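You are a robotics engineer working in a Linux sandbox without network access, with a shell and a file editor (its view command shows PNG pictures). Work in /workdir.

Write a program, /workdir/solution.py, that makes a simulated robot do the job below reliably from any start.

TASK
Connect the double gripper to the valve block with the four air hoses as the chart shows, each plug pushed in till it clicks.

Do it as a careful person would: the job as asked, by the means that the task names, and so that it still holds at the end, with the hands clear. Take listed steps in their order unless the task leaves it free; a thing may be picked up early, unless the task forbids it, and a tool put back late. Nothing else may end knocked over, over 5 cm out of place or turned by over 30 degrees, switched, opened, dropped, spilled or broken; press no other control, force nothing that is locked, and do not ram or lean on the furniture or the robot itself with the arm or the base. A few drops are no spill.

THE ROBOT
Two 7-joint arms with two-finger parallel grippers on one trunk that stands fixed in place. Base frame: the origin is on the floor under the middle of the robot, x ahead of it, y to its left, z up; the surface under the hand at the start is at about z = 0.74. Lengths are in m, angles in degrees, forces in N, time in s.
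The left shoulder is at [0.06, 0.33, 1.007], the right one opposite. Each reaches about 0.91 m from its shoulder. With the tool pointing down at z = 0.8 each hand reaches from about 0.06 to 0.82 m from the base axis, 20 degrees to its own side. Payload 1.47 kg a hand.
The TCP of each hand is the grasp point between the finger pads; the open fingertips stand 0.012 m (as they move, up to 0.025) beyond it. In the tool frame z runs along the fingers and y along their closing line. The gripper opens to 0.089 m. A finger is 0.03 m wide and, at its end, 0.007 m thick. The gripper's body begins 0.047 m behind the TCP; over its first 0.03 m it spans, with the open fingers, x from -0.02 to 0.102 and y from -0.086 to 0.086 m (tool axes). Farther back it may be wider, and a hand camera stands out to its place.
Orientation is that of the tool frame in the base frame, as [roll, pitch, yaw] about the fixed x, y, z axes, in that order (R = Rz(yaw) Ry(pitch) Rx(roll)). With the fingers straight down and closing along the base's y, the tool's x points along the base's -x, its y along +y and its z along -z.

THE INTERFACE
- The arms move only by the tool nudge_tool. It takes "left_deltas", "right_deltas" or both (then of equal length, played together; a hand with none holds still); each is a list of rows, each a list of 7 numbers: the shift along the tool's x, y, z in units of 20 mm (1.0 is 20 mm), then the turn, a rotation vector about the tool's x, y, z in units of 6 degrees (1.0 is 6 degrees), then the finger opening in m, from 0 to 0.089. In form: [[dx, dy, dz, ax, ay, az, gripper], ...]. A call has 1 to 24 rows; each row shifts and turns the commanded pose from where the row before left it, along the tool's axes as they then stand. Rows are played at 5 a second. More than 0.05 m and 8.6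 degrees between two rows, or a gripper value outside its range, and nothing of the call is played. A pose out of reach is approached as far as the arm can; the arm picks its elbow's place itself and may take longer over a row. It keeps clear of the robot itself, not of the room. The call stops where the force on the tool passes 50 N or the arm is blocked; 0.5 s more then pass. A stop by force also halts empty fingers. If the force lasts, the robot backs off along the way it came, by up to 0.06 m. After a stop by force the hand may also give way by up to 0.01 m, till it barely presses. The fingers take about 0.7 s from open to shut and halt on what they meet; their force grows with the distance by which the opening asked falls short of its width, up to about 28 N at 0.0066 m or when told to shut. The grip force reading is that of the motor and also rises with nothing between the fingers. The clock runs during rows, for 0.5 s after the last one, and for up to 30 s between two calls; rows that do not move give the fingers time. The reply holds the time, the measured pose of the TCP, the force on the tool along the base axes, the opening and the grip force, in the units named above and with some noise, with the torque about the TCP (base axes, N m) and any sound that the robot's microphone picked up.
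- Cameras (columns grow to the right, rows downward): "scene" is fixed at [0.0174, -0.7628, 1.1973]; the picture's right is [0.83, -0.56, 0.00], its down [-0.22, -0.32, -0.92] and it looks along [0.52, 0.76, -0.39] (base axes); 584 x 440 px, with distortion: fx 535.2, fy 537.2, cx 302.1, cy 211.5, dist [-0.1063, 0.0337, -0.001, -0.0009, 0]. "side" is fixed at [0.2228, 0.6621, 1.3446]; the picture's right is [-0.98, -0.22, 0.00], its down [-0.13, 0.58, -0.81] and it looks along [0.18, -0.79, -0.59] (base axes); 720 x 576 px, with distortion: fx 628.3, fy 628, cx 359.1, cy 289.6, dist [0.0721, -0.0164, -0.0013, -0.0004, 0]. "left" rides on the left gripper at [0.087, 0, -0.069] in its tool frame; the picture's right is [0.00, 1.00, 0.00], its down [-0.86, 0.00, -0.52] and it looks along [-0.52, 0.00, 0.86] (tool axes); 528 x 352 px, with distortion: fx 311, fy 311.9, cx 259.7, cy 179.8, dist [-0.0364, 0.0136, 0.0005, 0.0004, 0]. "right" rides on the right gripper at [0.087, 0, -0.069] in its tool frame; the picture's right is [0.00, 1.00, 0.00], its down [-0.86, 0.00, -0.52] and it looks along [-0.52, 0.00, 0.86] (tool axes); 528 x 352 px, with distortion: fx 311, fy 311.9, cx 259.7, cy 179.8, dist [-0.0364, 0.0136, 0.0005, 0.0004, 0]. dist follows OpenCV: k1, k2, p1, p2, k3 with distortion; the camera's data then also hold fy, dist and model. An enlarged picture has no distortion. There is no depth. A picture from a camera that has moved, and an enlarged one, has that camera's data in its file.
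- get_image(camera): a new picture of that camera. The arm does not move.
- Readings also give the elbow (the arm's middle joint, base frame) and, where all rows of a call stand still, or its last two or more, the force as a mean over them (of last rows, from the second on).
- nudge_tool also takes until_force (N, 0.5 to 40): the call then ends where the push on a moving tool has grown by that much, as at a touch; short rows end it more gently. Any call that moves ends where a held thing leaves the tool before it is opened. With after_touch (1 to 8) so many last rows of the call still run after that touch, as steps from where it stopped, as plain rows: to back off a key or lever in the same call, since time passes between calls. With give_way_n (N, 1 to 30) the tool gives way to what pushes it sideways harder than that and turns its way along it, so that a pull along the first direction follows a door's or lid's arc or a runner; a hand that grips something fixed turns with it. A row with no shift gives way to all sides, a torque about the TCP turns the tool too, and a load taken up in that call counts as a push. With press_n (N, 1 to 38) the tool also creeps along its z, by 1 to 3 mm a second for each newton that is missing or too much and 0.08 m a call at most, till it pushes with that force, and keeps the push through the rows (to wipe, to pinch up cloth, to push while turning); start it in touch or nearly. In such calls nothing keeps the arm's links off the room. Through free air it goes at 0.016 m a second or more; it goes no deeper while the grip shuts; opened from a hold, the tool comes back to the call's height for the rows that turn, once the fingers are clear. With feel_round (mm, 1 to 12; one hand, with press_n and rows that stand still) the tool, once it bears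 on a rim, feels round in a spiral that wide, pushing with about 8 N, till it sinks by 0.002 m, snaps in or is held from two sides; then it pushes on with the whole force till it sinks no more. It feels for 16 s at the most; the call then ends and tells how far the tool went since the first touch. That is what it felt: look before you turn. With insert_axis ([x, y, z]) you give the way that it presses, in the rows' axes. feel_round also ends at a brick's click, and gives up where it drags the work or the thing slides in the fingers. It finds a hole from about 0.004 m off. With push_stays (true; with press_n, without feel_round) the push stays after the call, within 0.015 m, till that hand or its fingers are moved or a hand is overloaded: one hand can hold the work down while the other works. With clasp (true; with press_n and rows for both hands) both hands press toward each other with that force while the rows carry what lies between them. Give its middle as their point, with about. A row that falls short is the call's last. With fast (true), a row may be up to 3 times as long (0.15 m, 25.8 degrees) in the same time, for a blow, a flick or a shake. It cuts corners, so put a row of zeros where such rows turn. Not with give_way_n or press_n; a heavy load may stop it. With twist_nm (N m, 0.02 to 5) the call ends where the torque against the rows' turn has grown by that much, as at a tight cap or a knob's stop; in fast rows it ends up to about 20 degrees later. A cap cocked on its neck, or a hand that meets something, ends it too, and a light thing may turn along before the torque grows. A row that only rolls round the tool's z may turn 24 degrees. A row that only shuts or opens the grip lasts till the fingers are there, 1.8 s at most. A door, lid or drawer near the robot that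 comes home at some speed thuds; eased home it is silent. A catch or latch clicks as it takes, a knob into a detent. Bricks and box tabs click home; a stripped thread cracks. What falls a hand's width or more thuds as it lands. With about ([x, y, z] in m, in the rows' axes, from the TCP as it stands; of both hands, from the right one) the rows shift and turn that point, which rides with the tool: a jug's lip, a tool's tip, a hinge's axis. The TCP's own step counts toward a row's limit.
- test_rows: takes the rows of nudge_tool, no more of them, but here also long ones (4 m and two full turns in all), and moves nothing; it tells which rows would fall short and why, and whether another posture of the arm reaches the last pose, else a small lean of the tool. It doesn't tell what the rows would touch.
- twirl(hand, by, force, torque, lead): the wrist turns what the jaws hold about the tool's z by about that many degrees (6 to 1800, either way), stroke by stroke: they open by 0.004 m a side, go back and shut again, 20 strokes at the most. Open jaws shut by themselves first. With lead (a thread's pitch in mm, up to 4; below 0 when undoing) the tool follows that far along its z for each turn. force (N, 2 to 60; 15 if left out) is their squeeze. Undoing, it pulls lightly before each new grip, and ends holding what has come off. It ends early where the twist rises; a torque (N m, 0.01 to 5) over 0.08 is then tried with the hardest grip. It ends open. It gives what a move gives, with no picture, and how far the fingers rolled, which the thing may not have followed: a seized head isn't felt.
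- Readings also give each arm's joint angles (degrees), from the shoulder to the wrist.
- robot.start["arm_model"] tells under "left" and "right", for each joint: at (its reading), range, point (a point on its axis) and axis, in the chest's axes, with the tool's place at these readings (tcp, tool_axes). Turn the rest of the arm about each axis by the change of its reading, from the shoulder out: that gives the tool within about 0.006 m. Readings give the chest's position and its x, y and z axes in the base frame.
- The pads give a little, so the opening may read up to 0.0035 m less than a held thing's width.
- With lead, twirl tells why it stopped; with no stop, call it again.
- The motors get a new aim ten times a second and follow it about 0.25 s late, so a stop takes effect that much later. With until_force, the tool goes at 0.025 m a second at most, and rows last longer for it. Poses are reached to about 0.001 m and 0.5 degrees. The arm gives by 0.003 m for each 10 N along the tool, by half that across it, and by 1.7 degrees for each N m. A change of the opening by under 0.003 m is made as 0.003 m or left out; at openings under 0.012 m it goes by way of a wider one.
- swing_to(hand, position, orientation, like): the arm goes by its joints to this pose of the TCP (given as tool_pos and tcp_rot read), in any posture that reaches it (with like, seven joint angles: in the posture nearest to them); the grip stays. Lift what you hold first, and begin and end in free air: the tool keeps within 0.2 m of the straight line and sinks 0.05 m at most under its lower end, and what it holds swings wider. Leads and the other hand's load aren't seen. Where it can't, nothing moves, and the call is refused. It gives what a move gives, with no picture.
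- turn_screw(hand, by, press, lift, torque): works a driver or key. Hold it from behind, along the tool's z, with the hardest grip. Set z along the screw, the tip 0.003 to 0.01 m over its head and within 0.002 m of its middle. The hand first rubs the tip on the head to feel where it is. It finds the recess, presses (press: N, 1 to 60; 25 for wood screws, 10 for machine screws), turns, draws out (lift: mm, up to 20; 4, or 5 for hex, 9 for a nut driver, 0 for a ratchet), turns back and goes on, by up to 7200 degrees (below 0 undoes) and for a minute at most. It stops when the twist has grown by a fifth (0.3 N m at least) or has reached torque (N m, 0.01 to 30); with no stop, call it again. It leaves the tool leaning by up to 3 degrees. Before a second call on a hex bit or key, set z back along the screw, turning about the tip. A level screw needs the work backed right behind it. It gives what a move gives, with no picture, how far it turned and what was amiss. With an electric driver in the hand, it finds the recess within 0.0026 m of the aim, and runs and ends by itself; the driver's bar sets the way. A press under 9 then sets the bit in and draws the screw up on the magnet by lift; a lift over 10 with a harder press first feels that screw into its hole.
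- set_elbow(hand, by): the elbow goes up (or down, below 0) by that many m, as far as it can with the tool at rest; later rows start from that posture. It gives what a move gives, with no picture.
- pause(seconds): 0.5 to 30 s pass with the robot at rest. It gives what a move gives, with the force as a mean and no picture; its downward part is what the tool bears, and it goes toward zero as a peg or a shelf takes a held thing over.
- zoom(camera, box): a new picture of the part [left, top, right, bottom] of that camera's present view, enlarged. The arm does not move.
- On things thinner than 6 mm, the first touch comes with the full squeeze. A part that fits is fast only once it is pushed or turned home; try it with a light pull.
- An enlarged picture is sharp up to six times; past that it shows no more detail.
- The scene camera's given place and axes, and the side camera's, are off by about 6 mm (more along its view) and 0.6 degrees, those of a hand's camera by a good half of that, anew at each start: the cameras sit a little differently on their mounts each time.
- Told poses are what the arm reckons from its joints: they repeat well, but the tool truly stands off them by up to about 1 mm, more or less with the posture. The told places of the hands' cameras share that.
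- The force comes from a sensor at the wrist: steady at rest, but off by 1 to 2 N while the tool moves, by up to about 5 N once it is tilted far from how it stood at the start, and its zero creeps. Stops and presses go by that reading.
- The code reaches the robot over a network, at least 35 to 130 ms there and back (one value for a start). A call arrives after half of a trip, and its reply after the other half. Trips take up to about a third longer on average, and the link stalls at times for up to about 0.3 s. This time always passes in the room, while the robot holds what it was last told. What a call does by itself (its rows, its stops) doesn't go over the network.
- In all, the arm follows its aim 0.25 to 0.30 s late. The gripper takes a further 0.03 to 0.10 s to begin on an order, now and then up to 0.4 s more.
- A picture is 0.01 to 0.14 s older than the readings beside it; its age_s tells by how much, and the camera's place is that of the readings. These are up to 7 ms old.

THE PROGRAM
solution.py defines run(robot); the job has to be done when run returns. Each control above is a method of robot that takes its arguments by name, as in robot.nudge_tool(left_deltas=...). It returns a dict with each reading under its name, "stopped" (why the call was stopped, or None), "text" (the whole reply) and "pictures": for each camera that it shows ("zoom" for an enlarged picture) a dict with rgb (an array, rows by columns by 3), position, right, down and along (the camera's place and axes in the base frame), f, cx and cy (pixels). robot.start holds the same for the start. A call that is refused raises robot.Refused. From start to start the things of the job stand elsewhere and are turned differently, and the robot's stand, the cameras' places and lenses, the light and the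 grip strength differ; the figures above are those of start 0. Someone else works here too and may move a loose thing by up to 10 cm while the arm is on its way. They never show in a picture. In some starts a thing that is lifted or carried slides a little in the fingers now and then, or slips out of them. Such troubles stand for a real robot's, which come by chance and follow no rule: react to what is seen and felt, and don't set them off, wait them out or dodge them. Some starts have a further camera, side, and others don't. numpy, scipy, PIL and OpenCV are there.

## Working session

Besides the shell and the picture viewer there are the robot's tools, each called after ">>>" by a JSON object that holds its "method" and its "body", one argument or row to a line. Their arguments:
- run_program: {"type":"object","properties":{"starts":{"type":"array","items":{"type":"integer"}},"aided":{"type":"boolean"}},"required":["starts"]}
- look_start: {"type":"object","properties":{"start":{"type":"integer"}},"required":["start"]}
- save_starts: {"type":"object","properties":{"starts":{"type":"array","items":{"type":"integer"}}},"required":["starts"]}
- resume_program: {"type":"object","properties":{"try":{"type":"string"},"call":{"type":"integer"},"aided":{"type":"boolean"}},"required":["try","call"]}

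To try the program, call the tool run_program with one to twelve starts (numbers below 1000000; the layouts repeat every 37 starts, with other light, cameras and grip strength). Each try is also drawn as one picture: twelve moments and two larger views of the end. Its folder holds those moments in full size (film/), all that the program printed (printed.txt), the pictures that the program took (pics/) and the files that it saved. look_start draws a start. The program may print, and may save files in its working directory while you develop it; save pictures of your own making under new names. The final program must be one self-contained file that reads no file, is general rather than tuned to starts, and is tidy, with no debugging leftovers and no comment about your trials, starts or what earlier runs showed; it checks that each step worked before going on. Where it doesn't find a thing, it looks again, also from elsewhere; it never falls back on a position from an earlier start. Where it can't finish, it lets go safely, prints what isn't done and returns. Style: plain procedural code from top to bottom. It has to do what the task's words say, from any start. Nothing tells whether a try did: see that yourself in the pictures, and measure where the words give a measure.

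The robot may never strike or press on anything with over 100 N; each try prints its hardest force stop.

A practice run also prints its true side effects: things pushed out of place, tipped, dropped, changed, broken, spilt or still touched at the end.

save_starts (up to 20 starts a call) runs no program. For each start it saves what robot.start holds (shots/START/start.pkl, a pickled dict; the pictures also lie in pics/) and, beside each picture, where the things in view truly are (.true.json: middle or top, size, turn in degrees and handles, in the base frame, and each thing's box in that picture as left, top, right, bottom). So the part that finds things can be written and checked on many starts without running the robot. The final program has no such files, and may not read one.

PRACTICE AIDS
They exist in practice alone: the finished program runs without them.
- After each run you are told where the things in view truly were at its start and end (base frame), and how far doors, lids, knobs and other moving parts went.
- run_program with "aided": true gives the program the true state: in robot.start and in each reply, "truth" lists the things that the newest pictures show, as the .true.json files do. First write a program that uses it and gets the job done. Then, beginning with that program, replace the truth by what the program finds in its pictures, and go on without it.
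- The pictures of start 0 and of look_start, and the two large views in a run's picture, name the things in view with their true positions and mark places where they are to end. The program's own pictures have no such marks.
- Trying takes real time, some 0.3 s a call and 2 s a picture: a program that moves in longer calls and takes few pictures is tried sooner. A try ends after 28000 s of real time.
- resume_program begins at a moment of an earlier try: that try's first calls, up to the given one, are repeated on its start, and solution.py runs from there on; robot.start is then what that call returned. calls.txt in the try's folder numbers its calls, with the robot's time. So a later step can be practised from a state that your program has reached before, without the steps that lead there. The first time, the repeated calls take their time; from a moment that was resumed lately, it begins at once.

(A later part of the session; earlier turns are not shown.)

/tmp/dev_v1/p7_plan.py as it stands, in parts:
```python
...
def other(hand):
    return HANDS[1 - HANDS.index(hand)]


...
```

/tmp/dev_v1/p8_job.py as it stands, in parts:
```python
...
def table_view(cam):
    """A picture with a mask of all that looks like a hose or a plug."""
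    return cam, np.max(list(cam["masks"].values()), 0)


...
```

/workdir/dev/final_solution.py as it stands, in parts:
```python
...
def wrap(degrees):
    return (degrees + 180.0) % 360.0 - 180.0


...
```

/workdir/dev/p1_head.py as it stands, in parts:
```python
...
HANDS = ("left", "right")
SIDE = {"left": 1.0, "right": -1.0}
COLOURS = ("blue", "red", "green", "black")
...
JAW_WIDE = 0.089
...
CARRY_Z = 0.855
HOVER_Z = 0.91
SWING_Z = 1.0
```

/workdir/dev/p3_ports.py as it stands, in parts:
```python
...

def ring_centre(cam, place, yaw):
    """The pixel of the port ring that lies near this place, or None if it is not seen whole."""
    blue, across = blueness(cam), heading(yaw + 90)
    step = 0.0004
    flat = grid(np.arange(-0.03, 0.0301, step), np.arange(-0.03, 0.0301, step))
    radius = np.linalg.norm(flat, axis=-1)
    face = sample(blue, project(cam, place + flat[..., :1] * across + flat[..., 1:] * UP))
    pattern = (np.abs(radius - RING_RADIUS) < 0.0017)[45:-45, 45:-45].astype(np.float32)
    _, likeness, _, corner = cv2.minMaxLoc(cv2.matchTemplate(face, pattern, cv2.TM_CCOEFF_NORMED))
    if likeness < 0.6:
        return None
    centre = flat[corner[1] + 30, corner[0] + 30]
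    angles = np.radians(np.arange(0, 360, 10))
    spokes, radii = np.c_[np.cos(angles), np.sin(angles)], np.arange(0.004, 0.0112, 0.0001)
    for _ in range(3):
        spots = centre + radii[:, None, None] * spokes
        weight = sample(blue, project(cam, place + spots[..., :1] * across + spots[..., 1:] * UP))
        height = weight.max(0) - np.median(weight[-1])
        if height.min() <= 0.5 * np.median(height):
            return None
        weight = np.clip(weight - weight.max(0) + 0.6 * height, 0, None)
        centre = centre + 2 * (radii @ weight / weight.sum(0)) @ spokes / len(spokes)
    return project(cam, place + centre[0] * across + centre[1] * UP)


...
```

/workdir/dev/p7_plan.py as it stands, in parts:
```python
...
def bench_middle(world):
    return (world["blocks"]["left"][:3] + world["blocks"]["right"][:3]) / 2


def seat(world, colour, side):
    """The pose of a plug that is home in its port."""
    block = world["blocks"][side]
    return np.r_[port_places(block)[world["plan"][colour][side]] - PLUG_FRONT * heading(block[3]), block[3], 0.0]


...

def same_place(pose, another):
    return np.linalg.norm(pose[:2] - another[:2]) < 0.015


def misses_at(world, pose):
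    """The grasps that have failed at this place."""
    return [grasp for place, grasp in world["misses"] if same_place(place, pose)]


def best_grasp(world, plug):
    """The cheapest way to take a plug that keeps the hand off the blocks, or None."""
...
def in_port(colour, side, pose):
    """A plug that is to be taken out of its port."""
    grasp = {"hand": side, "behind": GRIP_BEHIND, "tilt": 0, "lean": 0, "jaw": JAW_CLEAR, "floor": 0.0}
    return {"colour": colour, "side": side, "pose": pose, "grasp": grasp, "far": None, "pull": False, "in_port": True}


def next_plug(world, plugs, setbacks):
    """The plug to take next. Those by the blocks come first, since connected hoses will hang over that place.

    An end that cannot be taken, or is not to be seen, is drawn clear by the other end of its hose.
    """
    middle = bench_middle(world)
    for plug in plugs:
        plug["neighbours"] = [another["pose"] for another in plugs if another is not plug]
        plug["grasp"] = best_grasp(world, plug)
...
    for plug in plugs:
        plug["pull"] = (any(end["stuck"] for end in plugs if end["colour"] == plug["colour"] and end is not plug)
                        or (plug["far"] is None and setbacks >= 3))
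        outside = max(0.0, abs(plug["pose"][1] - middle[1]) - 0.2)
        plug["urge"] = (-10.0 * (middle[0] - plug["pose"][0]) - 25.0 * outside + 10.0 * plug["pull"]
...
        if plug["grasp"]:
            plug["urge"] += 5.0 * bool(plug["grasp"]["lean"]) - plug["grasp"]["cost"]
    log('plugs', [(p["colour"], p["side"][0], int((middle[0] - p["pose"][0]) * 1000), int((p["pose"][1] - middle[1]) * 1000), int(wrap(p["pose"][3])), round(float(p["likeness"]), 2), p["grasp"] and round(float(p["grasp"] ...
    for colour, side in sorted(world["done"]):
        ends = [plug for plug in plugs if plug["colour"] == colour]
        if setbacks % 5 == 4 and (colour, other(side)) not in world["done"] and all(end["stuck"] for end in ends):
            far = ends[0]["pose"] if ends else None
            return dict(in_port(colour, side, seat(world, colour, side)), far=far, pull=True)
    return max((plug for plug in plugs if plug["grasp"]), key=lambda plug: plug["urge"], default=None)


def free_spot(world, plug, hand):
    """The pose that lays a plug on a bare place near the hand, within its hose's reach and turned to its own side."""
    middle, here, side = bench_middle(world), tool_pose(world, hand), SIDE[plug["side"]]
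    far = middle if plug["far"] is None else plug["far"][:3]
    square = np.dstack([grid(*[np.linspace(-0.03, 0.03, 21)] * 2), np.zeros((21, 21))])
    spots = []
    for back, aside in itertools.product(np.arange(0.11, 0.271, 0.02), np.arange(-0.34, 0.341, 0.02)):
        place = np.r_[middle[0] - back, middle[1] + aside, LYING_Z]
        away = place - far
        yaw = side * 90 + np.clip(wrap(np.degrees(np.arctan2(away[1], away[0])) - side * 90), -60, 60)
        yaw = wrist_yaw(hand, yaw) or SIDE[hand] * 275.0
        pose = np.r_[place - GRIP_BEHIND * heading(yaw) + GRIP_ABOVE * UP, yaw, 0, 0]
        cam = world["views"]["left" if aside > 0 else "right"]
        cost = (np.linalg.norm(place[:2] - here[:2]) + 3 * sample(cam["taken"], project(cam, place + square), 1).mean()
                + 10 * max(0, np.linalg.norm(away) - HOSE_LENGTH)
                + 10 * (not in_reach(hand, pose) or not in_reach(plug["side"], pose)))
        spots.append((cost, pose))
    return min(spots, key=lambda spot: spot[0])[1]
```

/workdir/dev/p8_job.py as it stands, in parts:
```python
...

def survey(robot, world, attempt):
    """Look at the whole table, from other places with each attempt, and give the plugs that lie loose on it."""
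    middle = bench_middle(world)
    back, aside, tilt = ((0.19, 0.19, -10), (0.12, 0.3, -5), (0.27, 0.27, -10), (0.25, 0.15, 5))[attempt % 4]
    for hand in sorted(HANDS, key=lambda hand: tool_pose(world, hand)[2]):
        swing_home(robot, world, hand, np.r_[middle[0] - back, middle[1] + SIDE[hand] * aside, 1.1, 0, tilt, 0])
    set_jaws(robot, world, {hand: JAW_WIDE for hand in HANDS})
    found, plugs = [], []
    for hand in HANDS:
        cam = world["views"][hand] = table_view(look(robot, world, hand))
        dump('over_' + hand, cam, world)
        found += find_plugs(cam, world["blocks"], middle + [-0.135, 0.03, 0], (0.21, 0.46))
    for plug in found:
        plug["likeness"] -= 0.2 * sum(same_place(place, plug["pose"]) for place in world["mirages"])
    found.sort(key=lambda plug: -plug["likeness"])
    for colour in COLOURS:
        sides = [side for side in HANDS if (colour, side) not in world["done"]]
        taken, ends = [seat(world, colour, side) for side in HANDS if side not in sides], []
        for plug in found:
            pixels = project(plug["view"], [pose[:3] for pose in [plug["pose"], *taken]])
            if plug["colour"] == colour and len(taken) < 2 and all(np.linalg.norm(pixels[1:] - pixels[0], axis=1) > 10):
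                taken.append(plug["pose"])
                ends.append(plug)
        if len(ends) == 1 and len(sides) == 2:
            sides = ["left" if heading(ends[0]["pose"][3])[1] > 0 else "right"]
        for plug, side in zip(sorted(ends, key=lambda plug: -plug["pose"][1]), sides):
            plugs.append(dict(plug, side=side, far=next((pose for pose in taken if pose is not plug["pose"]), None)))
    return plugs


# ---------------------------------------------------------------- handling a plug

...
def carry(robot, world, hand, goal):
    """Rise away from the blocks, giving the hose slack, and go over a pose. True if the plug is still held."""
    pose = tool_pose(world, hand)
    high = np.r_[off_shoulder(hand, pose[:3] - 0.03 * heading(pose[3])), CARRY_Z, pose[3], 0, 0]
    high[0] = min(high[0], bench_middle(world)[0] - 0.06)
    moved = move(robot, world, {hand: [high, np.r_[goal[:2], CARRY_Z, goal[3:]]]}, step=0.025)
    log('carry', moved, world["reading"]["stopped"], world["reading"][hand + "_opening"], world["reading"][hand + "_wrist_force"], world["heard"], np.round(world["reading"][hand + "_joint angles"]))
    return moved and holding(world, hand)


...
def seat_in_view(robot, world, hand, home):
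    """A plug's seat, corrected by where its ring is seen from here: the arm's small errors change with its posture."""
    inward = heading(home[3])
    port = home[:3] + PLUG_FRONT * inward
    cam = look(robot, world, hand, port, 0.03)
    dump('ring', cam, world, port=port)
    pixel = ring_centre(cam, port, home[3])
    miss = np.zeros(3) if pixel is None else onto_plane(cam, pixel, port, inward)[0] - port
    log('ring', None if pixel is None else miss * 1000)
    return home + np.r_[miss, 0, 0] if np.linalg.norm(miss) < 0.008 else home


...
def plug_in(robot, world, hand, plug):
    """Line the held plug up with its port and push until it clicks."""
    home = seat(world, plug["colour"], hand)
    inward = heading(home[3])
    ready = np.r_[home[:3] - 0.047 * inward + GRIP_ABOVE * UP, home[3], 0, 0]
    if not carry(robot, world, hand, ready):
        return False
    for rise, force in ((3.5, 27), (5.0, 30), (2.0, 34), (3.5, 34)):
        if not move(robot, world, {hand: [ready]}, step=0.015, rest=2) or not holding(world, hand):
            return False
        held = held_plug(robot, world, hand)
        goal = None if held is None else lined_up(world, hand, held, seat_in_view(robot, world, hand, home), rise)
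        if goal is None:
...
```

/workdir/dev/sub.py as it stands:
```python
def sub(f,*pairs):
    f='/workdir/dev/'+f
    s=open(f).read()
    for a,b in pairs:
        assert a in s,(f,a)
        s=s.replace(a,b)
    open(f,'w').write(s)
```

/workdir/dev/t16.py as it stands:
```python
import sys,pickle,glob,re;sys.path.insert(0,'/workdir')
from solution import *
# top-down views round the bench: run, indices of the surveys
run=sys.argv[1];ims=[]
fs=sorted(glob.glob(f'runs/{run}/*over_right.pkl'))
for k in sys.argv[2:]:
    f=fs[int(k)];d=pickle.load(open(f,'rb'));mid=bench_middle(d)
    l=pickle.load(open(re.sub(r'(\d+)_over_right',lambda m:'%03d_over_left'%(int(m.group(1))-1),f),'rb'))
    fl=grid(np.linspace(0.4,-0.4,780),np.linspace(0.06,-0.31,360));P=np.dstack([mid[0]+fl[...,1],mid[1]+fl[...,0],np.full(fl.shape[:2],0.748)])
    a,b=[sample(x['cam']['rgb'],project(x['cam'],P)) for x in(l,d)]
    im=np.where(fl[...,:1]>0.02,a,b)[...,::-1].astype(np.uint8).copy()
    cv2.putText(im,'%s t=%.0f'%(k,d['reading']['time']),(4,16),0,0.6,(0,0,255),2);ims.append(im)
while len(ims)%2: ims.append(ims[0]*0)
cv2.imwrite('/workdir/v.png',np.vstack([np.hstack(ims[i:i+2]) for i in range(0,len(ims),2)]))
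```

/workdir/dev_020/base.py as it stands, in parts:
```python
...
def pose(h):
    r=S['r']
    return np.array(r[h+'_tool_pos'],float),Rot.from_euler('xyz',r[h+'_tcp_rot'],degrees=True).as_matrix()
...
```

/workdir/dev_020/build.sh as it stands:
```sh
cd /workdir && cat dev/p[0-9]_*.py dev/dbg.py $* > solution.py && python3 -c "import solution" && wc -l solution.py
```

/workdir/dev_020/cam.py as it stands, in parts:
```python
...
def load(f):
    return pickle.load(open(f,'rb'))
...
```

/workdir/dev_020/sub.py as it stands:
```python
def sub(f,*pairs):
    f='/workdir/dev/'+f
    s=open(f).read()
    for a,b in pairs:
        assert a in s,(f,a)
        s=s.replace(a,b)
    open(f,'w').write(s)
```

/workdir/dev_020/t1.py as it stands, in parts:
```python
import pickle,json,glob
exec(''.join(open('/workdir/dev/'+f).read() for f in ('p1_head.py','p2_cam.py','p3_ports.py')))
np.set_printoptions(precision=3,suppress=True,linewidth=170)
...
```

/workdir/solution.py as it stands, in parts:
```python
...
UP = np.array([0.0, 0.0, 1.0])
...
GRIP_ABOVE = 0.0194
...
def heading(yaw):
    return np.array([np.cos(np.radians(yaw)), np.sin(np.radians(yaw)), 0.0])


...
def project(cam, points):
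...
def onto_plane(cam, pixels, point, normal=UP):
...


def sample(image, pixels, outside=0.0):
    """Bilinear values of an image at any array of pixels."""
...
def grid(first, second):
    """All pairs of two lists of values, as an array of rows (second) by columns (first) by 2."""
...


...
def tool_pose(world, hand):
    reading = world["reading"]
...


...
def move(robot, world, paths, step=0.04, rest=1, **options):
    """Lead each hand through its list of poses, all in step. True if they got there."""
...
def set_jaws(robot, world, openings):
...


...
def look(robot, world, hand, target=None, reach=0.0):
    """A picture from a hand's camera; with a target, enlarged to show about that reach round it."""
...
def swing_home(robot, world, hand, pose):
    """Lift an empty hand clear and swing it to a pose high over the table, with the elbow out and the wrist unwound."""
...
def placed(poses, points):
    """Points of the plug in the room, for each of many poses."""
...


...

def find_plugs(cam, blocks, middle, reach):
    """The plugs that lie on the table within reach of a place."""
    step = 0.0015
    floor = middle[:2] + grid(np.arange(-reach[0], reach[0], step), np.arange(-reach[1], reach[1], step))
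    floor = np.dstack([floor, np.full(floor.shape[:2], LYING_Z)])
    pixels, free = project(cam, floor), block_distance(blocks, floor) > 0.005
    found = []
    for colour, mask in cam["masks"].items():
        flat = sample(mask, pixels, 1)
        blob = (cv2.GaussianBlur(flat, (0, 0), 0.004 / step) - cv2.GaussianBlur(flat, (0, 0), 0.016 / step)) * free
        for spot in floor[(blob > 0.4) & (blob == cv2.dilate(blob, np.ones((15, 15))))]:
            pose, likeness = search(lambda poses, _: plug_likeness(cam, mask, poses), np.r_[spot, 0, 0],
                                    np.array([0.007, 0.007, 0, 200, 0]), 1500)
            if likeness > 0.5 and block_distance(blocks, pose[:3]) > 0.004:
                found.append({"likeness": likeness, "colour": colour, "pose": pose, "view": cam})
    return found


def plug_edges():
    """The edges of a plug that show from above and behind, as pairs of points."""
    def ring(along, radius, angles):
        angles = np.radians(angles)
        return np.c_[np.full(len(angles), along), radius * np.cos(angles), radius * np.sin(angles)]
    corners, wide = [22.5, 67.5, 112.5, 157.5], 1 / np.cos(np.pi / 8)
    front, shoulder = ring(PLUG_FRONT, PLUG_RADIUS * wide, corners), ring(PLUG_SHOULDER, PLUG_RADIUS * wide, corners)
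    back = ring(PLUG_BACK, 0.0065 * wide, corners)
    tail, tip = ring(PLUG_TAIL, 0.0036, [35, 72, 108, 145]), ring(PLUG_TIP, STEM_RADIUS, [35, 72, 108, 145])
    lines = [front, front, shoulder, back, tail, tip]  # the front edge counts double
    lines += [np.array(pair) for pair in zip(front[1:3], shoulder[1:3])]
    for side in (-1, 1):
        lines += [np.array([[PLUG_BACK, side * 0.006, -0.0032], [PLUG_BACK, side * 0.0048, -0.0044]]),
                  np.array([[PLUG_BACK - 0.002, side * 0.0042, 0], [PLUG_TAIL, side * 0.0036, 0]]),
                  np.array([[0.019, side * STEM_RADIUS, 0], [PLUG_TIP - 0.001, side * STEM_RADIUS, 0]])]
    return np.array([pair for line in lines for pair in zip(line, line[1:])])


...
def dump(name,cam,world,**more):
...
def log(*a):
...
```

View /workdir/v.png

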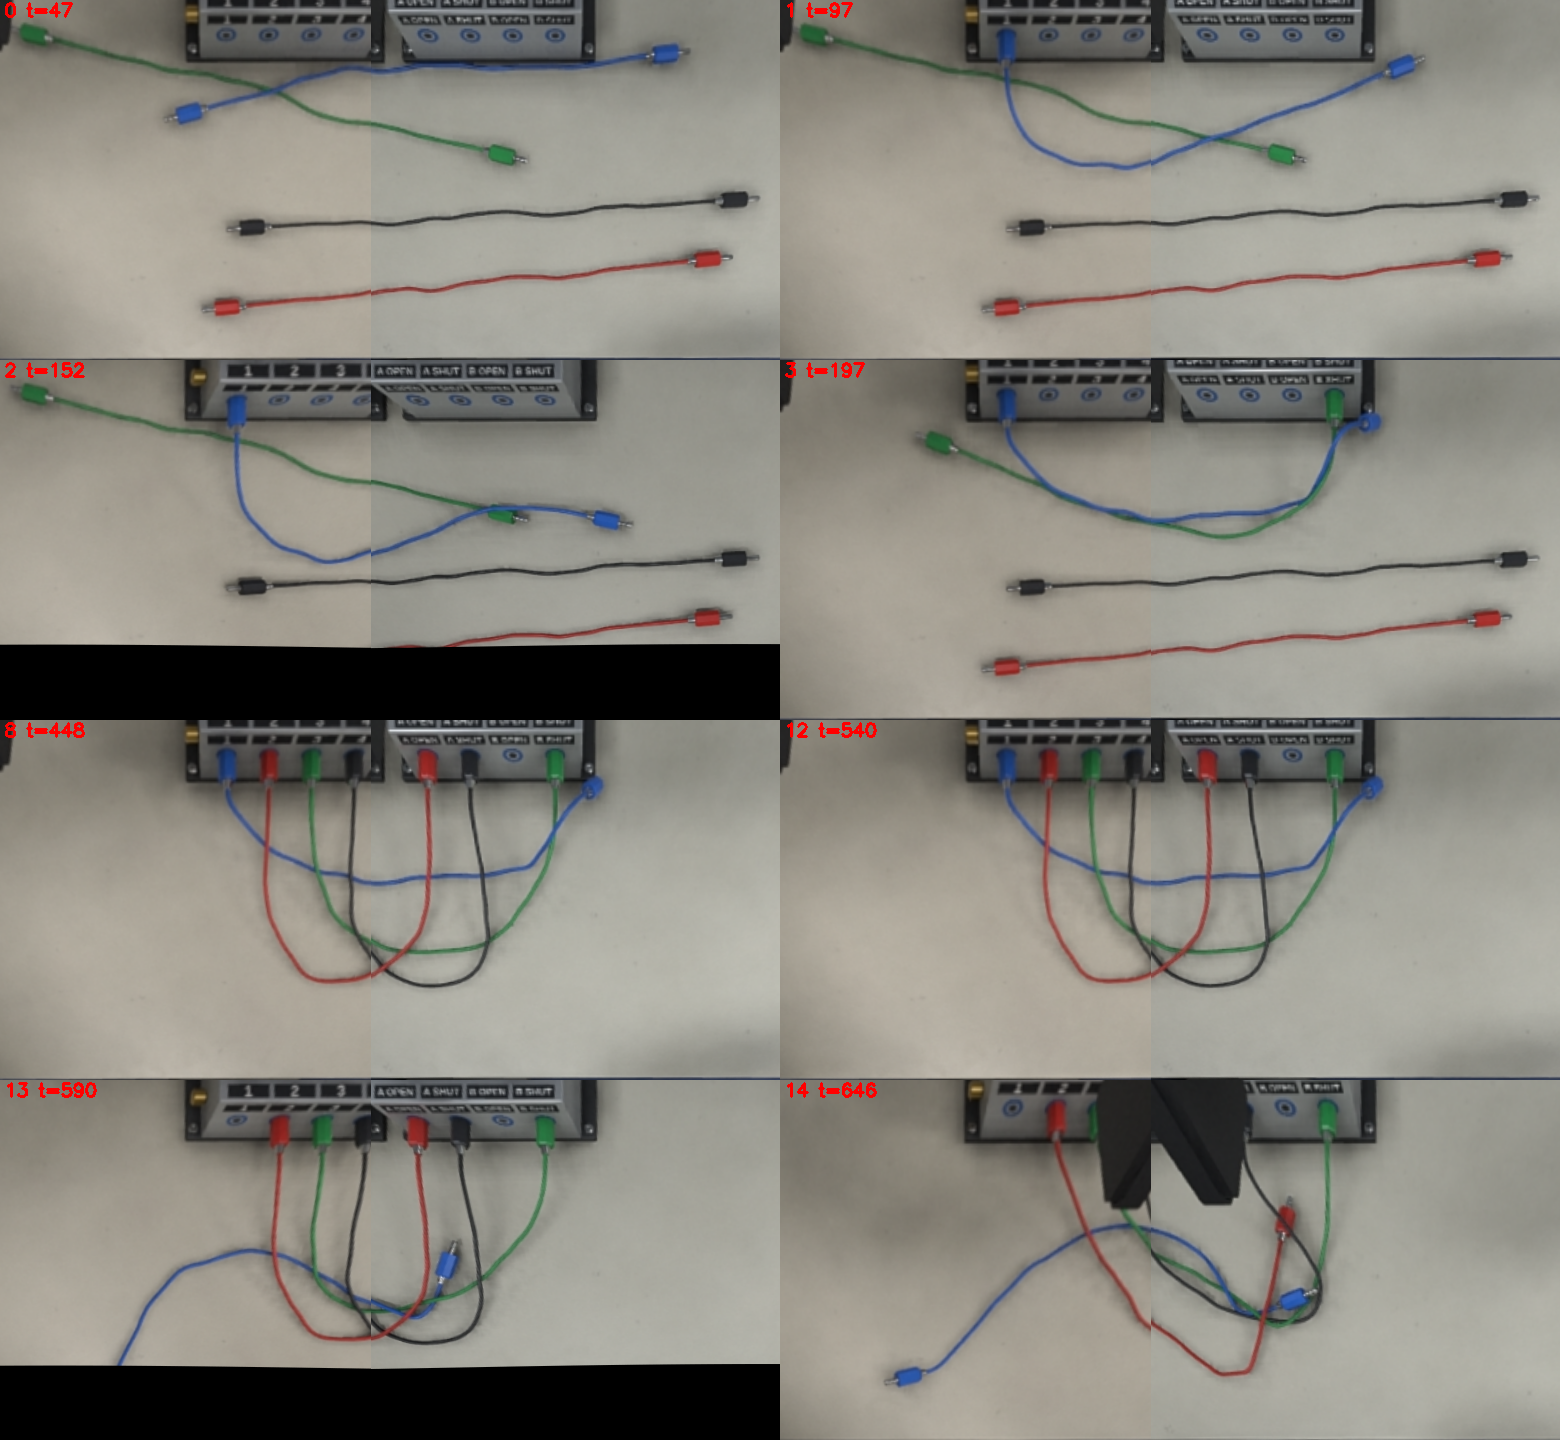

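```bash
cd /workdir; cat > dev/t17.py <<'E'
import sys,pickle,glob,re;sys.path.insert(0,'/workdir')
from solution import *
ims=[]
for run in sorted(glob.glob('runs/022*')):
    L=[l for l in open(run+'/log.txt').read().splitlines() if l.startswith('ring')];fs=sorted(glob.glob(run+'/*ring.pkl'))
    bad=[f for l,f in zip(L,fs) if 'None' in l];print(run[9:],len(bad),end='; ')
    for f in bad[:1]:
        d=pickle.load(open(f,'rb'));im=d['cam']['rgb'][...,::-1];u=project(d['cam'],d['port']).astype(int)
        ims.append(cv2.resize(im[max(0,u[1]-110):u[1]+90,u[0]-100:u[0]+100],(200,200)))
while len(ims)%6: ims.append(ims[0]*0)
cv2.imwrite('/workdir/v.png',np.vstack([np.hstack(ims[i:i+6]) for i in range(0,len(ims),6)]))
E
python3 dev/t17.py
```

```text
start100003 4; start141421 4; start173205 5; start223606 0; start264575 5; start316227 0; start331662 4; start360555 4; start412310 7; start435889 3; start479583 4; start538516 4; 
```

View /workdir/v.png

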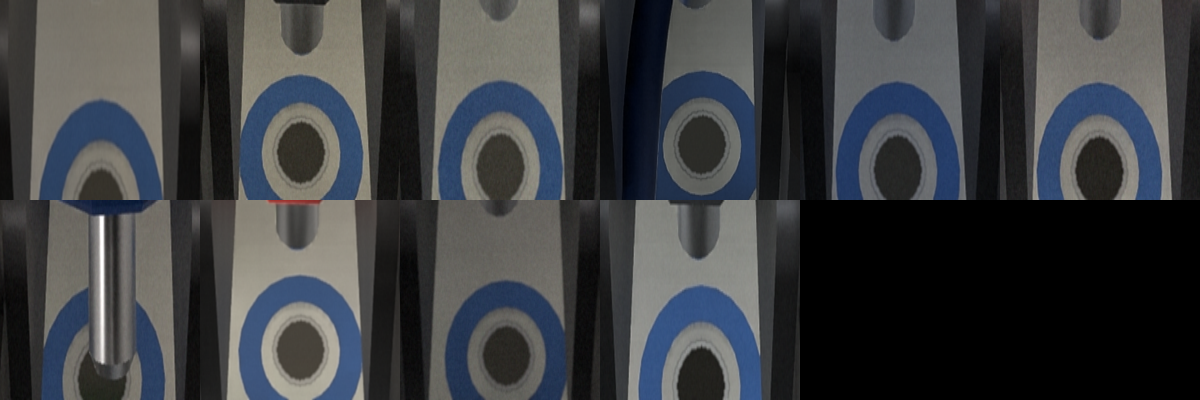

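```bash
cd /workdir; python3 - <<'E'
exec(open('dev/sub.py').read())
sub('p3_ports.py',
('''def ring_centre(cam, place, yaw):
    """The pixel of the port ring that lies near this place, or None if it is not seen whole."""''',
'''def ring_centre(cam, place, yaw, share=1.0):
    """The pixel of the port ring that lies near this place, or None if less than that share of it is seen."""'''),
("    if likeness < 0.6:\n","    if likeness < 0.6 * share:\n"),
('''        if height.min() <= 0.5 * np.median(height):
            return None
        weight = np.clip(weight - weight.max(0) + 0.6 * height, 0, None)
        centre = centre + 2 * (radii @ weight / weight.sum(0)) @ spokes / len(spokes)
''','''        seen = height > max(0.5 * np.median(height), 0.01)
        if seen.mean() < share:
            return None
        weight = np.clip(weight - weight.max(0) + 0.6 * height, 0, None)[:, seen]
        circle = np.c_[spokes[seen], np.ones(seen.sum())]
        centre = centre + np.linalg.lstsq(circle, radii @ weight / weight.sum(0), rcond=None)[0][:2]
'''))
sub('p8_job.py',
("ring_centre(cam, port, home[3])","ring_centre(cam, port, home[3], share=0.55)"),
("home[:3] - 0.047 * inward + GRIP_ABOVE * UP","home[:3] - 0.047 * inward + (GRIP_ABOVE + 0.004) * UP"))
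sub('p7_plan.py',
('''def same_place(''','''def crossing(plug):
    """The colours of the other hoses that cross a plug, or the part of its hose that rises with it."""
    flat = grid(np.linspace(-0.07, 0.01, 41), np.linspace(-0.006, 0.006, 7)).reshape(-1, 2)
    pixels = project(plug["view"], placed(plug["pose"][None], np.c_[flat, np.full(len(flat), -0.002)])[0])
    return [colour for colour, mask in plug["view"]["masks"].items()
            if colour != plug["colour"] and sample(mask, pixels).mean() > 0.02]


def same_place('''))
E
sh dev/build.sh; cat > dev/t18.py <<'E'
import sys,pickle,glob,re;sys.path.insert(0,'/workdir')
from solution import *
for run in sorted(glob.glob('runs/022*')):
    o=[]
    for f in sorted(glob.glob(run+'/*ring.pkl')):
        d=pickle.load(open(f,'rb'));cam=d['cam'];cam['rgb']=cam['rgb'].astype(np.float32);p=d['port']
        b=min(d['blocks'].values(),key=lambda b:np.linalg.norm(b[:3]-p));px=ring_centre(cam,p,b[3],0.55)
        o.append('None' if px is None else ('' if ring_centre(cam,p,b[3]) is not None else '*')+'%.1f,%.1f'%tuple((onto_plane(cam,px,p,heading(b[3]))[0]-p)[1:]*1000))
    print(run[14:],' '.join(o))
E
python3 dev/t18.py
```

```text
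1121 solution.py
100003 None -0.1,-0.2 -0.4,0.0 None -0.2,-0.2 None None -0.3,-0.1
141421 -0.0,-0.3 None *0.3,-0.3 *0.4,-0.3 *0.3,0.1 0.1,-0.2 0.1,-0.2 -0.1,-0.1
173205 None None *-0.0,-0.1 0.4,0.3 None 0.2,0.3 None 0.4,-0.0 0.3,0.4
223606 0.1,-0.1 0.2,0.1 0.2,-0.1 0.1,0.1 0.2,0.0 0.1,-0.0 0.2,0.1 0.2,0.2
264575 0.4,0.7 *-0.8,-0.6 0.2,0.2 0.4,1.2 0.4,1.4 *0.1,-0.2 *-0.2,-0.5 *-0.0,-0.4 *-0.0,-0.7 0.3,-0.4
316227 0.1,0.0 0.7,0.5 -0.0,-0.3 0.0,-0.1 0.8,0.2 0.5,-0.1 -0.1,-0.0 0.6,0.2
331662 None None 0.4,-0.2 None 0.1,-0.1 0.2,-0.3 0.4,0.0 None
360555 *-0.2,-0.3 0.5,0.1 0.2,0.1 None 0.5,0.1 *-0.1,-0.2 0.4,0.2 *-0.1,-0.4
412310 -0.1,-0.5 None None *0.1,-0.4 *0.3,-0.4 -0.2,-0.6 *-0.1,-0.6 *-0.2,-0.3 *-0.3,-0.7 -0.2,-0.5
435889 0.1,-0.6 -0.1,-0.3 *-0.0,-0.1 0.2,-0.3 0.1,-0.4 *-0.1,-1.0 0.4,-0.1 *-0.3,-0.8
479583 *0.8,0.6 *1.2,0.1 -0.1,0.1 0.0,-0.0 -0.2,0.3 0.1,-0.0 *0.7,-0.1 None
538516 0.2,-0.0 *0.0,-0.6 0.4,-1.1 None 0.4,-0.2 *-0.6,-0.7 0.2,0.2 None
```

```bash
cd /workdir; python3 - <<'E'
exec(open('dev/sub.py').read())
s=open('dev/p8_job.py').read()
a=s.index('def survey(');b=s.index('# ---------------------------------------------------------------- handling a plug')
s=s[:a]+'''def loose_ends(world, found):
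    """The likeliest of the plugs found for each end that is not home, with its block and where its far end is."""
    plugs = []
    for colour in COLOURS:
        sides = [side for side in HANDS if (colour, side) not in world["done"]]
        taken, ends = [seat(world, colour, side) for side in HANDS if side not in sides], []
        for plug in sorted(found, key=lambda plug: -plug["likeness"]):
            pixels = project(plug["view"], [pose[:3] for pose in [plug["pose"], *taken]])
            if plug["colour"] == colour and len(taken) < 2 and all(np.linalg.norm(pixels[1:] - pixels[0], axis=1) > 10):
                taken.append(plug["pose"])
                ends.append(plug)
        if len(ends) == 1 and len(sides) == 2:
            sides = ["left" if heading(ends[0]["pose"][3])[1] > 0 else "right"]
        for plug, side in zip(sorted(ends, key=lambda plug: -plug["pose"][1]), sides):
            plugs.append(dict(plug, side=side, far=next((pose for pose in taken if pose is not plug["pose"]), None)))
    return plugs


def survey(robot, world, setbacks):
    """The plugs that lie loose on the table. It is looked at from further places if one is missing or in doubt."""
    middle, found = bench_middle(world), []
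    standpoints = ((0.19, 0.19, -10), (0.12, 0.3, -5), (0.27, 0.27, -10), (0.25, 0.15, 5))
    for count, (back, aside, tilt) in enumerate(standpoints):
        for hand in sorted(HANDS, key=lambda hand: tool_pose(world, hand)[2]):
            swing_home(robot, world, hand, np.r_[middle[0] - back, middle[1] + SIDE[hand] * aside, 1.1, 0, tilt, 0])
        set_jaws(robot, world, {hand: JAW_WIDE for hand in HANDS})
        for hand in HANDS:
            cam = table_view(look(robot, world, hand))
            dump('over_' + hand, cam, world)
            if count == 0:
                world["views"][hand] = cam
            for plug in find_plugs(cam, world["blocks"], middle + [-0.135, 0.03, 0], (0.21, 0.46)):
                plug["likeness"] -= 0.2 * sum(same_place(place, plug["pose"]) for place in world["mirages"])
                found.append(plug)
        plugs = loose_ends(world, found)
        if len(plugs) + len(world["done"]) == 8 and count >= setbacks // 2:
            break
    return plugs


'''+s[b:]
open('dev/p8_job.py','w').write(s)
sub('p8_job.py',
('''    moved = move(robot, world, {hand: [high, np.r_[goal[:2], CARRY_Z, goal[3:]]]}, step=0.025)''',
'''    moved = move(robot, world, {hand: [high, np.r_[goal[:2], CARRY_Z, goal[3:]]]}, step=0.025, until_force=SNAG_FORCE)'''),
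('''"""Rise away from the blocks, giving the hose slack, and go over a pose. True if the plug is still held."""''',
'''"""Rise away from the blocks and go over a pose, stopping if the hose snags. True if the plug has got there."""'''))
sub('p1_head.py',("SWING_Z = 1.0\n","SWING_Z = 1.0\n\n# A pull on a carried plug, in newtons, that means its hose is caught.\nSNAG_FORCE = 9\n"))
sub('p7_plan.py',
('''        if plug["grasp"]:
            plug["urge"] +=''','''        plug["urge"] -= 4.0 * any(end["colour"] in crossing(plug) and not end["stuck"] for end in plugs)
        if plug["grasp"]:
            plug["urge"] +='''))
E
sh dev/build.sh; cat > dev/t19.py <<'E'
import sys,pickle,glob,re;sys.path.insert(0,'/workdir')
import solution as S
from solution import *
from multiprocessing import Pool
S.log=lambda *a:None
real=S.crossing
def one(f):
    d=pickle.load(open(f,'rb'));l=pickle.load(open(re.sub(r'(\d+)_over_right',lambda m:'%03d_over_left'%(int(m.group(1))-1),f),'rb'))
    w=dict(d,misses=[],mirages=[]);mid=bench_middle(d);found=[]
    for x in(l,d):
        c=x['cam'];c['rgb']=c['rgb'].astype(np.float32);found+=find_plugs(table_view(c),d['blocks'],mid+[-0.135,0.03,0],(0.21,0.46))
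    P=loose_ends(w,found);n=lambda p:p and p['colour'][:3]+p['side'][0].upper()
    new=next_plug(w,P,0)
    for p in P: p['urge']+=4.0*any(e['colour'] in crossing(p) and not e['stuck'] for e in P)
    old=max((p for p in P if p['grasp']),key=lambda p:p['urge'],default=None)
    return f,n(old),n(new),old and crossing(old),len(P)+len(d['done'])
fs=[f for r in sorted(glob.glob('runs/02[02]*')) if '020_start23335' not in r for f in sorted(glob.glob(r+'/*over_right.pkl'))[:8]]
with Pool(4) as p: R=p.map(one,fs)
print(len(R),'incomplete',[(r[0][5:-15],r[4]) for r in R if r[4]!=8])
for r in R:
    if r[1]!=r[2]: print(r[0][5:-15],*r[1:4])
E
nproc; OMP_NUM_THREADS=1 timeout 570 python3 dev/t19.py
```

```text
1135 solution.py
2
184 incomplete [('022_start223606/008', 6), ('022_start264575/015', 7), ('022_start264575/022', 7), ('022_start316227/015', 6), ('022_start316227/022', 7), ('022_start316227/029', 7), ('022_start316227/036', 7), ('022_start316227/043', 7), ('022_start316227/050', 7), ('022_start412310/017', 6), ('022_start538516/015', 7)]
020_start20001/026 greL redR ['blue']
020_start21112/008 greR bluR ['black']
020_start21112/020 blaL redL ['blue']
020_start24446/008 bluR blaL ['green']
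022_start100003/002 bluR greL ['green']
022_start173205/002 blaR redR ['green']
022_start264575/015 greR bluR ['blue']
022_start479583/009 bluR blaL ['green']
022_start479583/016 greL blaL ['blue']
022_start538516/009 bluR blaL ['green']
022_start538516/015 bluR blaL ['green']
```

```bash
cd /workdir; python3 - <<'E'
exec(open('dev/sub.py').read())
s=open('dev/p7_plan.py').read()
a=s.index('def crossing(');b=s.index('def same_place(')
s=s[:a]+s[b:]
a=s.index('def next_plug(');b=s.index('def free_spot(')
s=s[:a]+'''def drags(plug, end):
    """Whether lifting a plug would take a loose end along, whose hose crosses the plug or the stretch behind it."""
    flat = grid(np.linspace(-0.07, 0.01, 41), np.linspace(-0.006, 0.006, 7)).reshape(-1, 2)
    pixels = project(plug["view"], placed(plug["pose"][None], np.c_[flat, np.full(len(flat), -0.002)])[0])
    return (np.linalg.norm(plug["pose"][:2] - end["pose"][:2]) < 0.17
            and sample(plug["view"]["masks"][end["colour"]], pixels).mean() > 0.02)


def next_plug(world, plugs, setbacks):
    """The plug to take next. Those by the blocks come first, since connected hoses will hang over that place.

    An end that cannot be taken, or is not to be seen, is drawn clear by the other end of its hose.
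    """
    middle = bench_middle(world)
    for plug in plugs:
        plug["neighbours"] = [another["pose"] for another in plugs if another is not plug]
        plug["grasp"] = best_grasp(world, plug)
        plug["stuck"] = not plug["grasp"] or len(misses_at(world, plug["pose"])) >= 2
    for plug in plugs:
        plug["pull"] = (any(end["stuck"] for end in plugs if end["colour"] == plug["colour"] and end is not plug)
                        or (plug["far"] is None and setbacks % 2 == 1))
        outside = max(0.0, abs(plug["pose"][1] - middle[1]) - 0.2)
        plug["urge"] = (-10.0 * (middle[0] - plug["pose"][0]) - 25.0 * outside + 10.0 * plug["pull"]
                        - 3.0 * len(misses_at(world, plug["pose"])) - 30.0 * (plug["far"] is None))
        if plug["grasp"]:
            plug["urge"] += 5.0 * bool(plug["grasp"]["lean"]) - plug["grasp"]["cost"]
    log('plugs', [(p["colour"], p["side"][0], int((middle[0] - p["pose"][0]) * 1000), int((p["pose"][1] - middle[1]) * 1000), int(wrap(p["pose"][3])), round(float(p["likeness"]), 2), p["grasp"] and round(float(p["grasp"]["cost"]), 1)) for p in plugs])
    for colour, side in sorted(world["done"]):
        ends = [plug for plug in plugs if plug["colour"] == colour]
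        if setbacks % 5 == 4 and (colour, other(side)) not in world["done"] and all(end["stuck"] for end in ends):
            far = ends[0]["pose"] if ends else None
            return dict(in_port(colour, side, seat(world, colour, side)), far=far, pull=True)
    ranked = sorted((plug for plug in plugs if plug["grasp"]), key=lambda plug: -plug["urge"])
    ahead = [end for end in ranked[1:] if not end["stuck"] and drags(ranked[0], end) and not drags(end, ranked[0])]
    return next(iter(ahead + ranked), None)


'''+s[b:]
open('dev/p7_plan.py','w').write(s)
sub('t19.py',("real=S.crossing\n",""),('''    for p in P: p['urge']+=4.0*any(e['colour'] in crossing(p) and not e['stuck'] for e in P)\n''',''),("old and crossing(old)","''"),("'runs/02[02]*'","'runs/022*'"))
E
sh dev/build.sh; OMP_NUM_THREADS=1 timeout 570 python3 dev/t19.py; python3 dev/t16.py 022_start316227 1 2 3 7; cp v.png v1.png;  python3 dev/t16.py 022_start538516 1 2 6 7; cp v.png v2.png; python3 dev/t16.py 022_start412310 1 2; cp v.png v3.png;  python3 dev/t16.py 022_start223606 0 1; python3 -c "
import cv2,numpy as np
im=np.vstack([cv2.imread(f) for f in('v1.png','v2.png','v3.png','v.png')]);cv2.imwrite('v.png',cv2.resize(im,None,fx=0.75,fy=0.75,interpolation=cv2.INTER_AREA))"
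```

```text
1136 solution.py
96 incomplete [('022_start223606/008', 6), ('022_start264575/015', 7), ('022_start264575/022', 7), ('022_start316227/015', 6), ('022_start316227/022', 7), ('022_start316227/029', 7), ('022_start316227/036', 7), ('022_start316227/043', 7), ('022_start316227/050', 7), ('022_start412310/017', 6), ('022_start538516/015', 7)]
022_start100003/002 bluR greR 
022_start173205/002 blaR greR 
022_start264575/015 greR bluR 
022_start479583/016 greL bluL 
```

View /workdir/v.png

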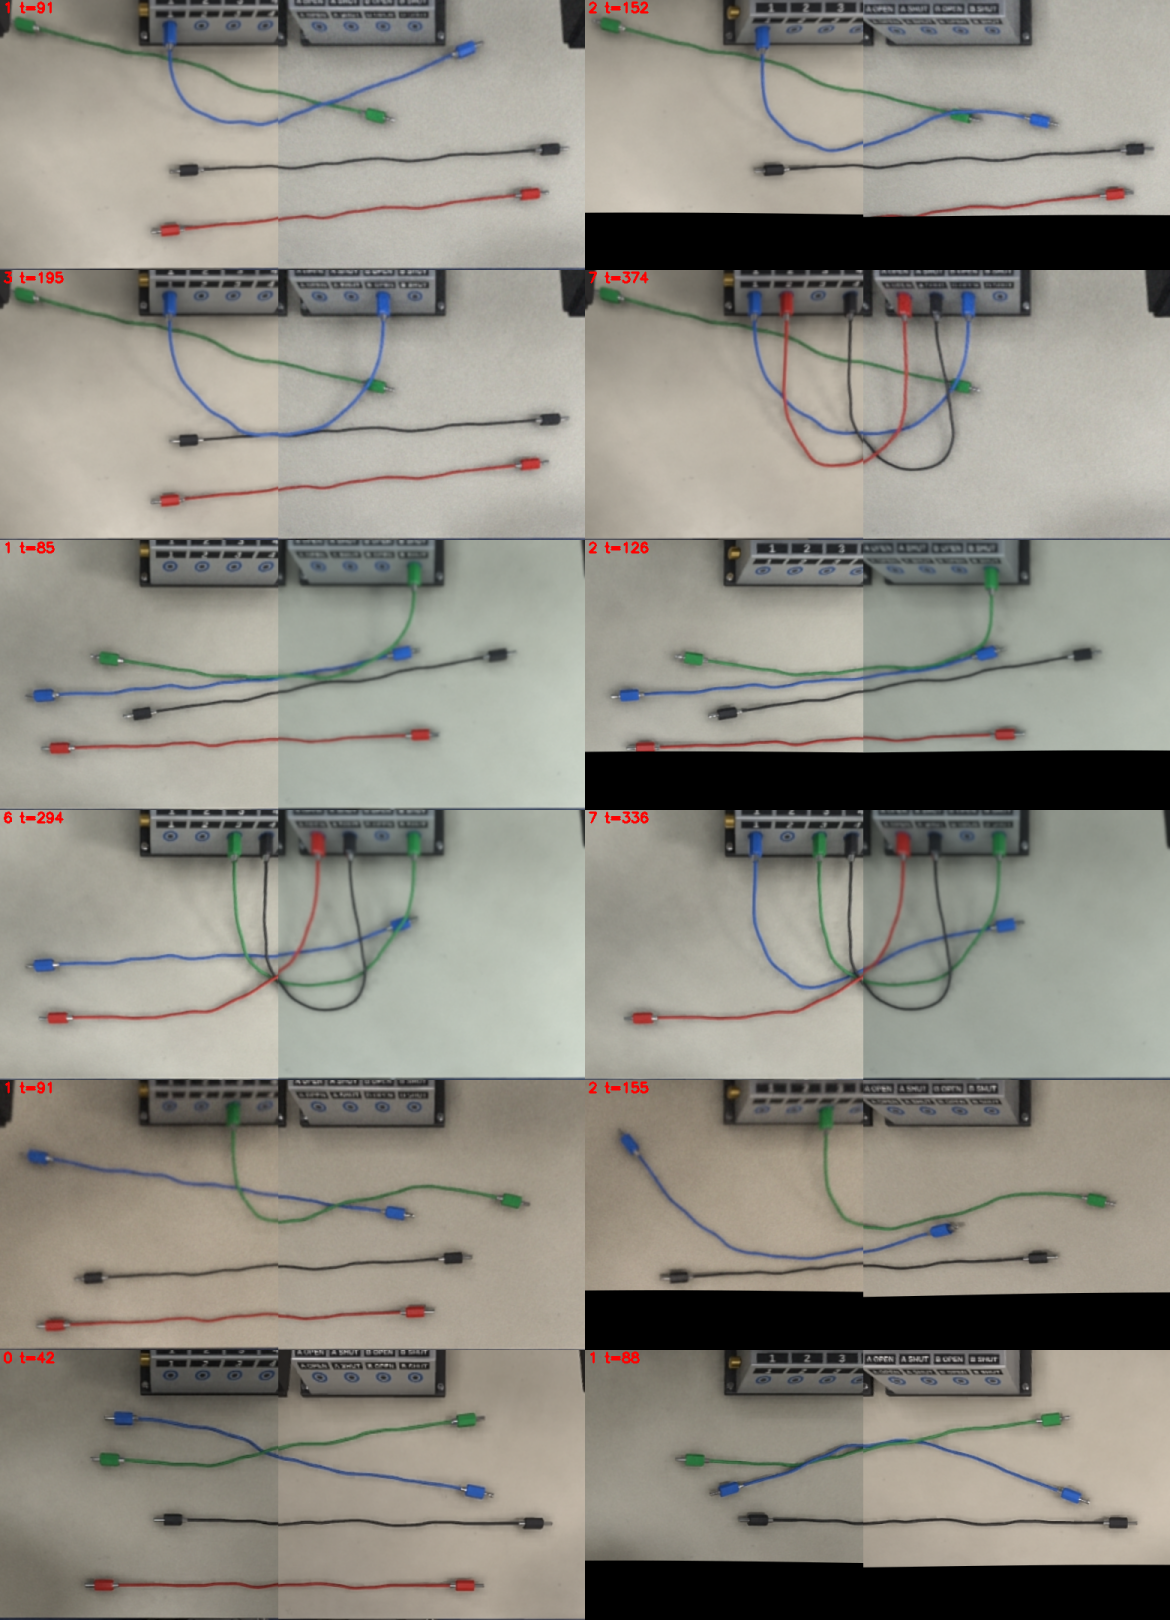

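```bash
cd /workdir; cat > dev/t20.py <<'E'
import sys,pickle,glob,re;sys.path.insert(0,'/workdir')
import solution as S
from solution import *
from multiprocessing import Pool
S.log=lambda *a:None
src=open('solution.py').read();exec(src[src.index('def find_plugs'):src.index('def plug_edges')].replace('likeness > 0.5','likeness > 0.25').replace('blob > 0.4','blob > 0.3'))
def one(f):
    d=pickle.load(open(f,'rb'));l=pickle.load(open(re.sub(r'(\d+)_over_right',lambda m:'%03d_over_left'%(int(m.group(1))-1),f),'rb'))
    w=dict(d,misses=[],mirages=[]);mid=bench_middle(d);found=[]
    for x in(l,d):
        c=x['cam'];c['rgb']=c['rgb'].astype(np.float32);found+=find_plugs(table_view(c),d['blocks'],mid+[-0.135,0.03,0],(0.21,0.46))
    P=loose_ends(w,found);out=[]
    known=[p['pose'] for p in P]
    false=[(round(float(q['likeness']),2),q['colour']) for q in found if all(np.linalg.norm(q['pose'][:2]-k[:2])>0.02 for k in known) and any((q['colour'],h) not in d['done'] for h in HANDS)]
    for p in P:
        for e in P:
            if e['colour']!=p['colour'] and drags(p,e):
                flat=grid(np.linspace(-0.08,0.03,220),np.linspace(-0.025,0.025,100));F=flat.reshape(-1,2)
                px=project(p['view'],placed(p['pose'][None],np.c_[F,np.full(len(F),-0.002)])[0]).reshape(100,220,2)
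                own,oth=[sample(p['view']['masks'][k],px) for k in(p['colour'],e['colour'])]
                out.append((sample(p['view']['rgb'],px),own,oth,p['colour'][:3]+'/'+e['colour'][:3]))
    return f,out,false,[(round(float(p['likeness']),2),p['colour']) for p in P if p['likeness']<0.55]
fs=[f for r in sorted(glob.glob('runs/02[02]*')) if '020_start23335' not in r for f in sorted(glob.glob(r+'/*over_right.pkl'))[:8]]
with Pool(2) as p: R=p.map(one,fs)
pickle.dump(R,open('dev/cross.pkl','wb'))
print('weak',[(r[0][14:-15],r[3]) for r in R if r[3]]);print('false',sorted([x for r in R for x in r[2]],reverse=True)[:25])
E
OMP_NUM_THREADS=1 timeout 575 python3 dev/t20.py; cat > dev/t21.py <<'E'
import pickle,cv2,numpy as np
R=pickle.load(open('dev/cross.pkl','rb'));ims=[]
for f,out,_,_ in R:
    for rgb,own,oth,n in out:
        o=own[38:62,20:160].max(0);t=oth[38:62,20:160].max(0)
        gap=np.clip(t-o,0,1).max();body=oth[42:58,134:176].mean()
        im=rgb[...,::-1].astype(np.uint8).copy();cv2.putText(im,'%s %.2f %.2f'%(n,gap,body),(2,12),0,0.45,(0,0,255),1);ims.append(im)
print(len(ims));ims=ims[:48]
while len(ims)%6: ims.append(ims[0]*0)
cv2.imwrite('v.png',np.vstack([np.hstack(ims[i:i+6]) for i in range(0,len(ims),6)]))
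E
python3 dev/t21.py
```

```text
Traceback (most recent call last):
  File "/workdir/dev/t21.py", line 2, in <module>
    R=pickle.load(open('dev/cross.pkl','rb'));ims=[]
                  ~~~~^^^^^^^^^^^^^^^^^^^^^^
FileNotFoundError: [Errno 2] No such file or directory: 'dev/cross.pkl'
```

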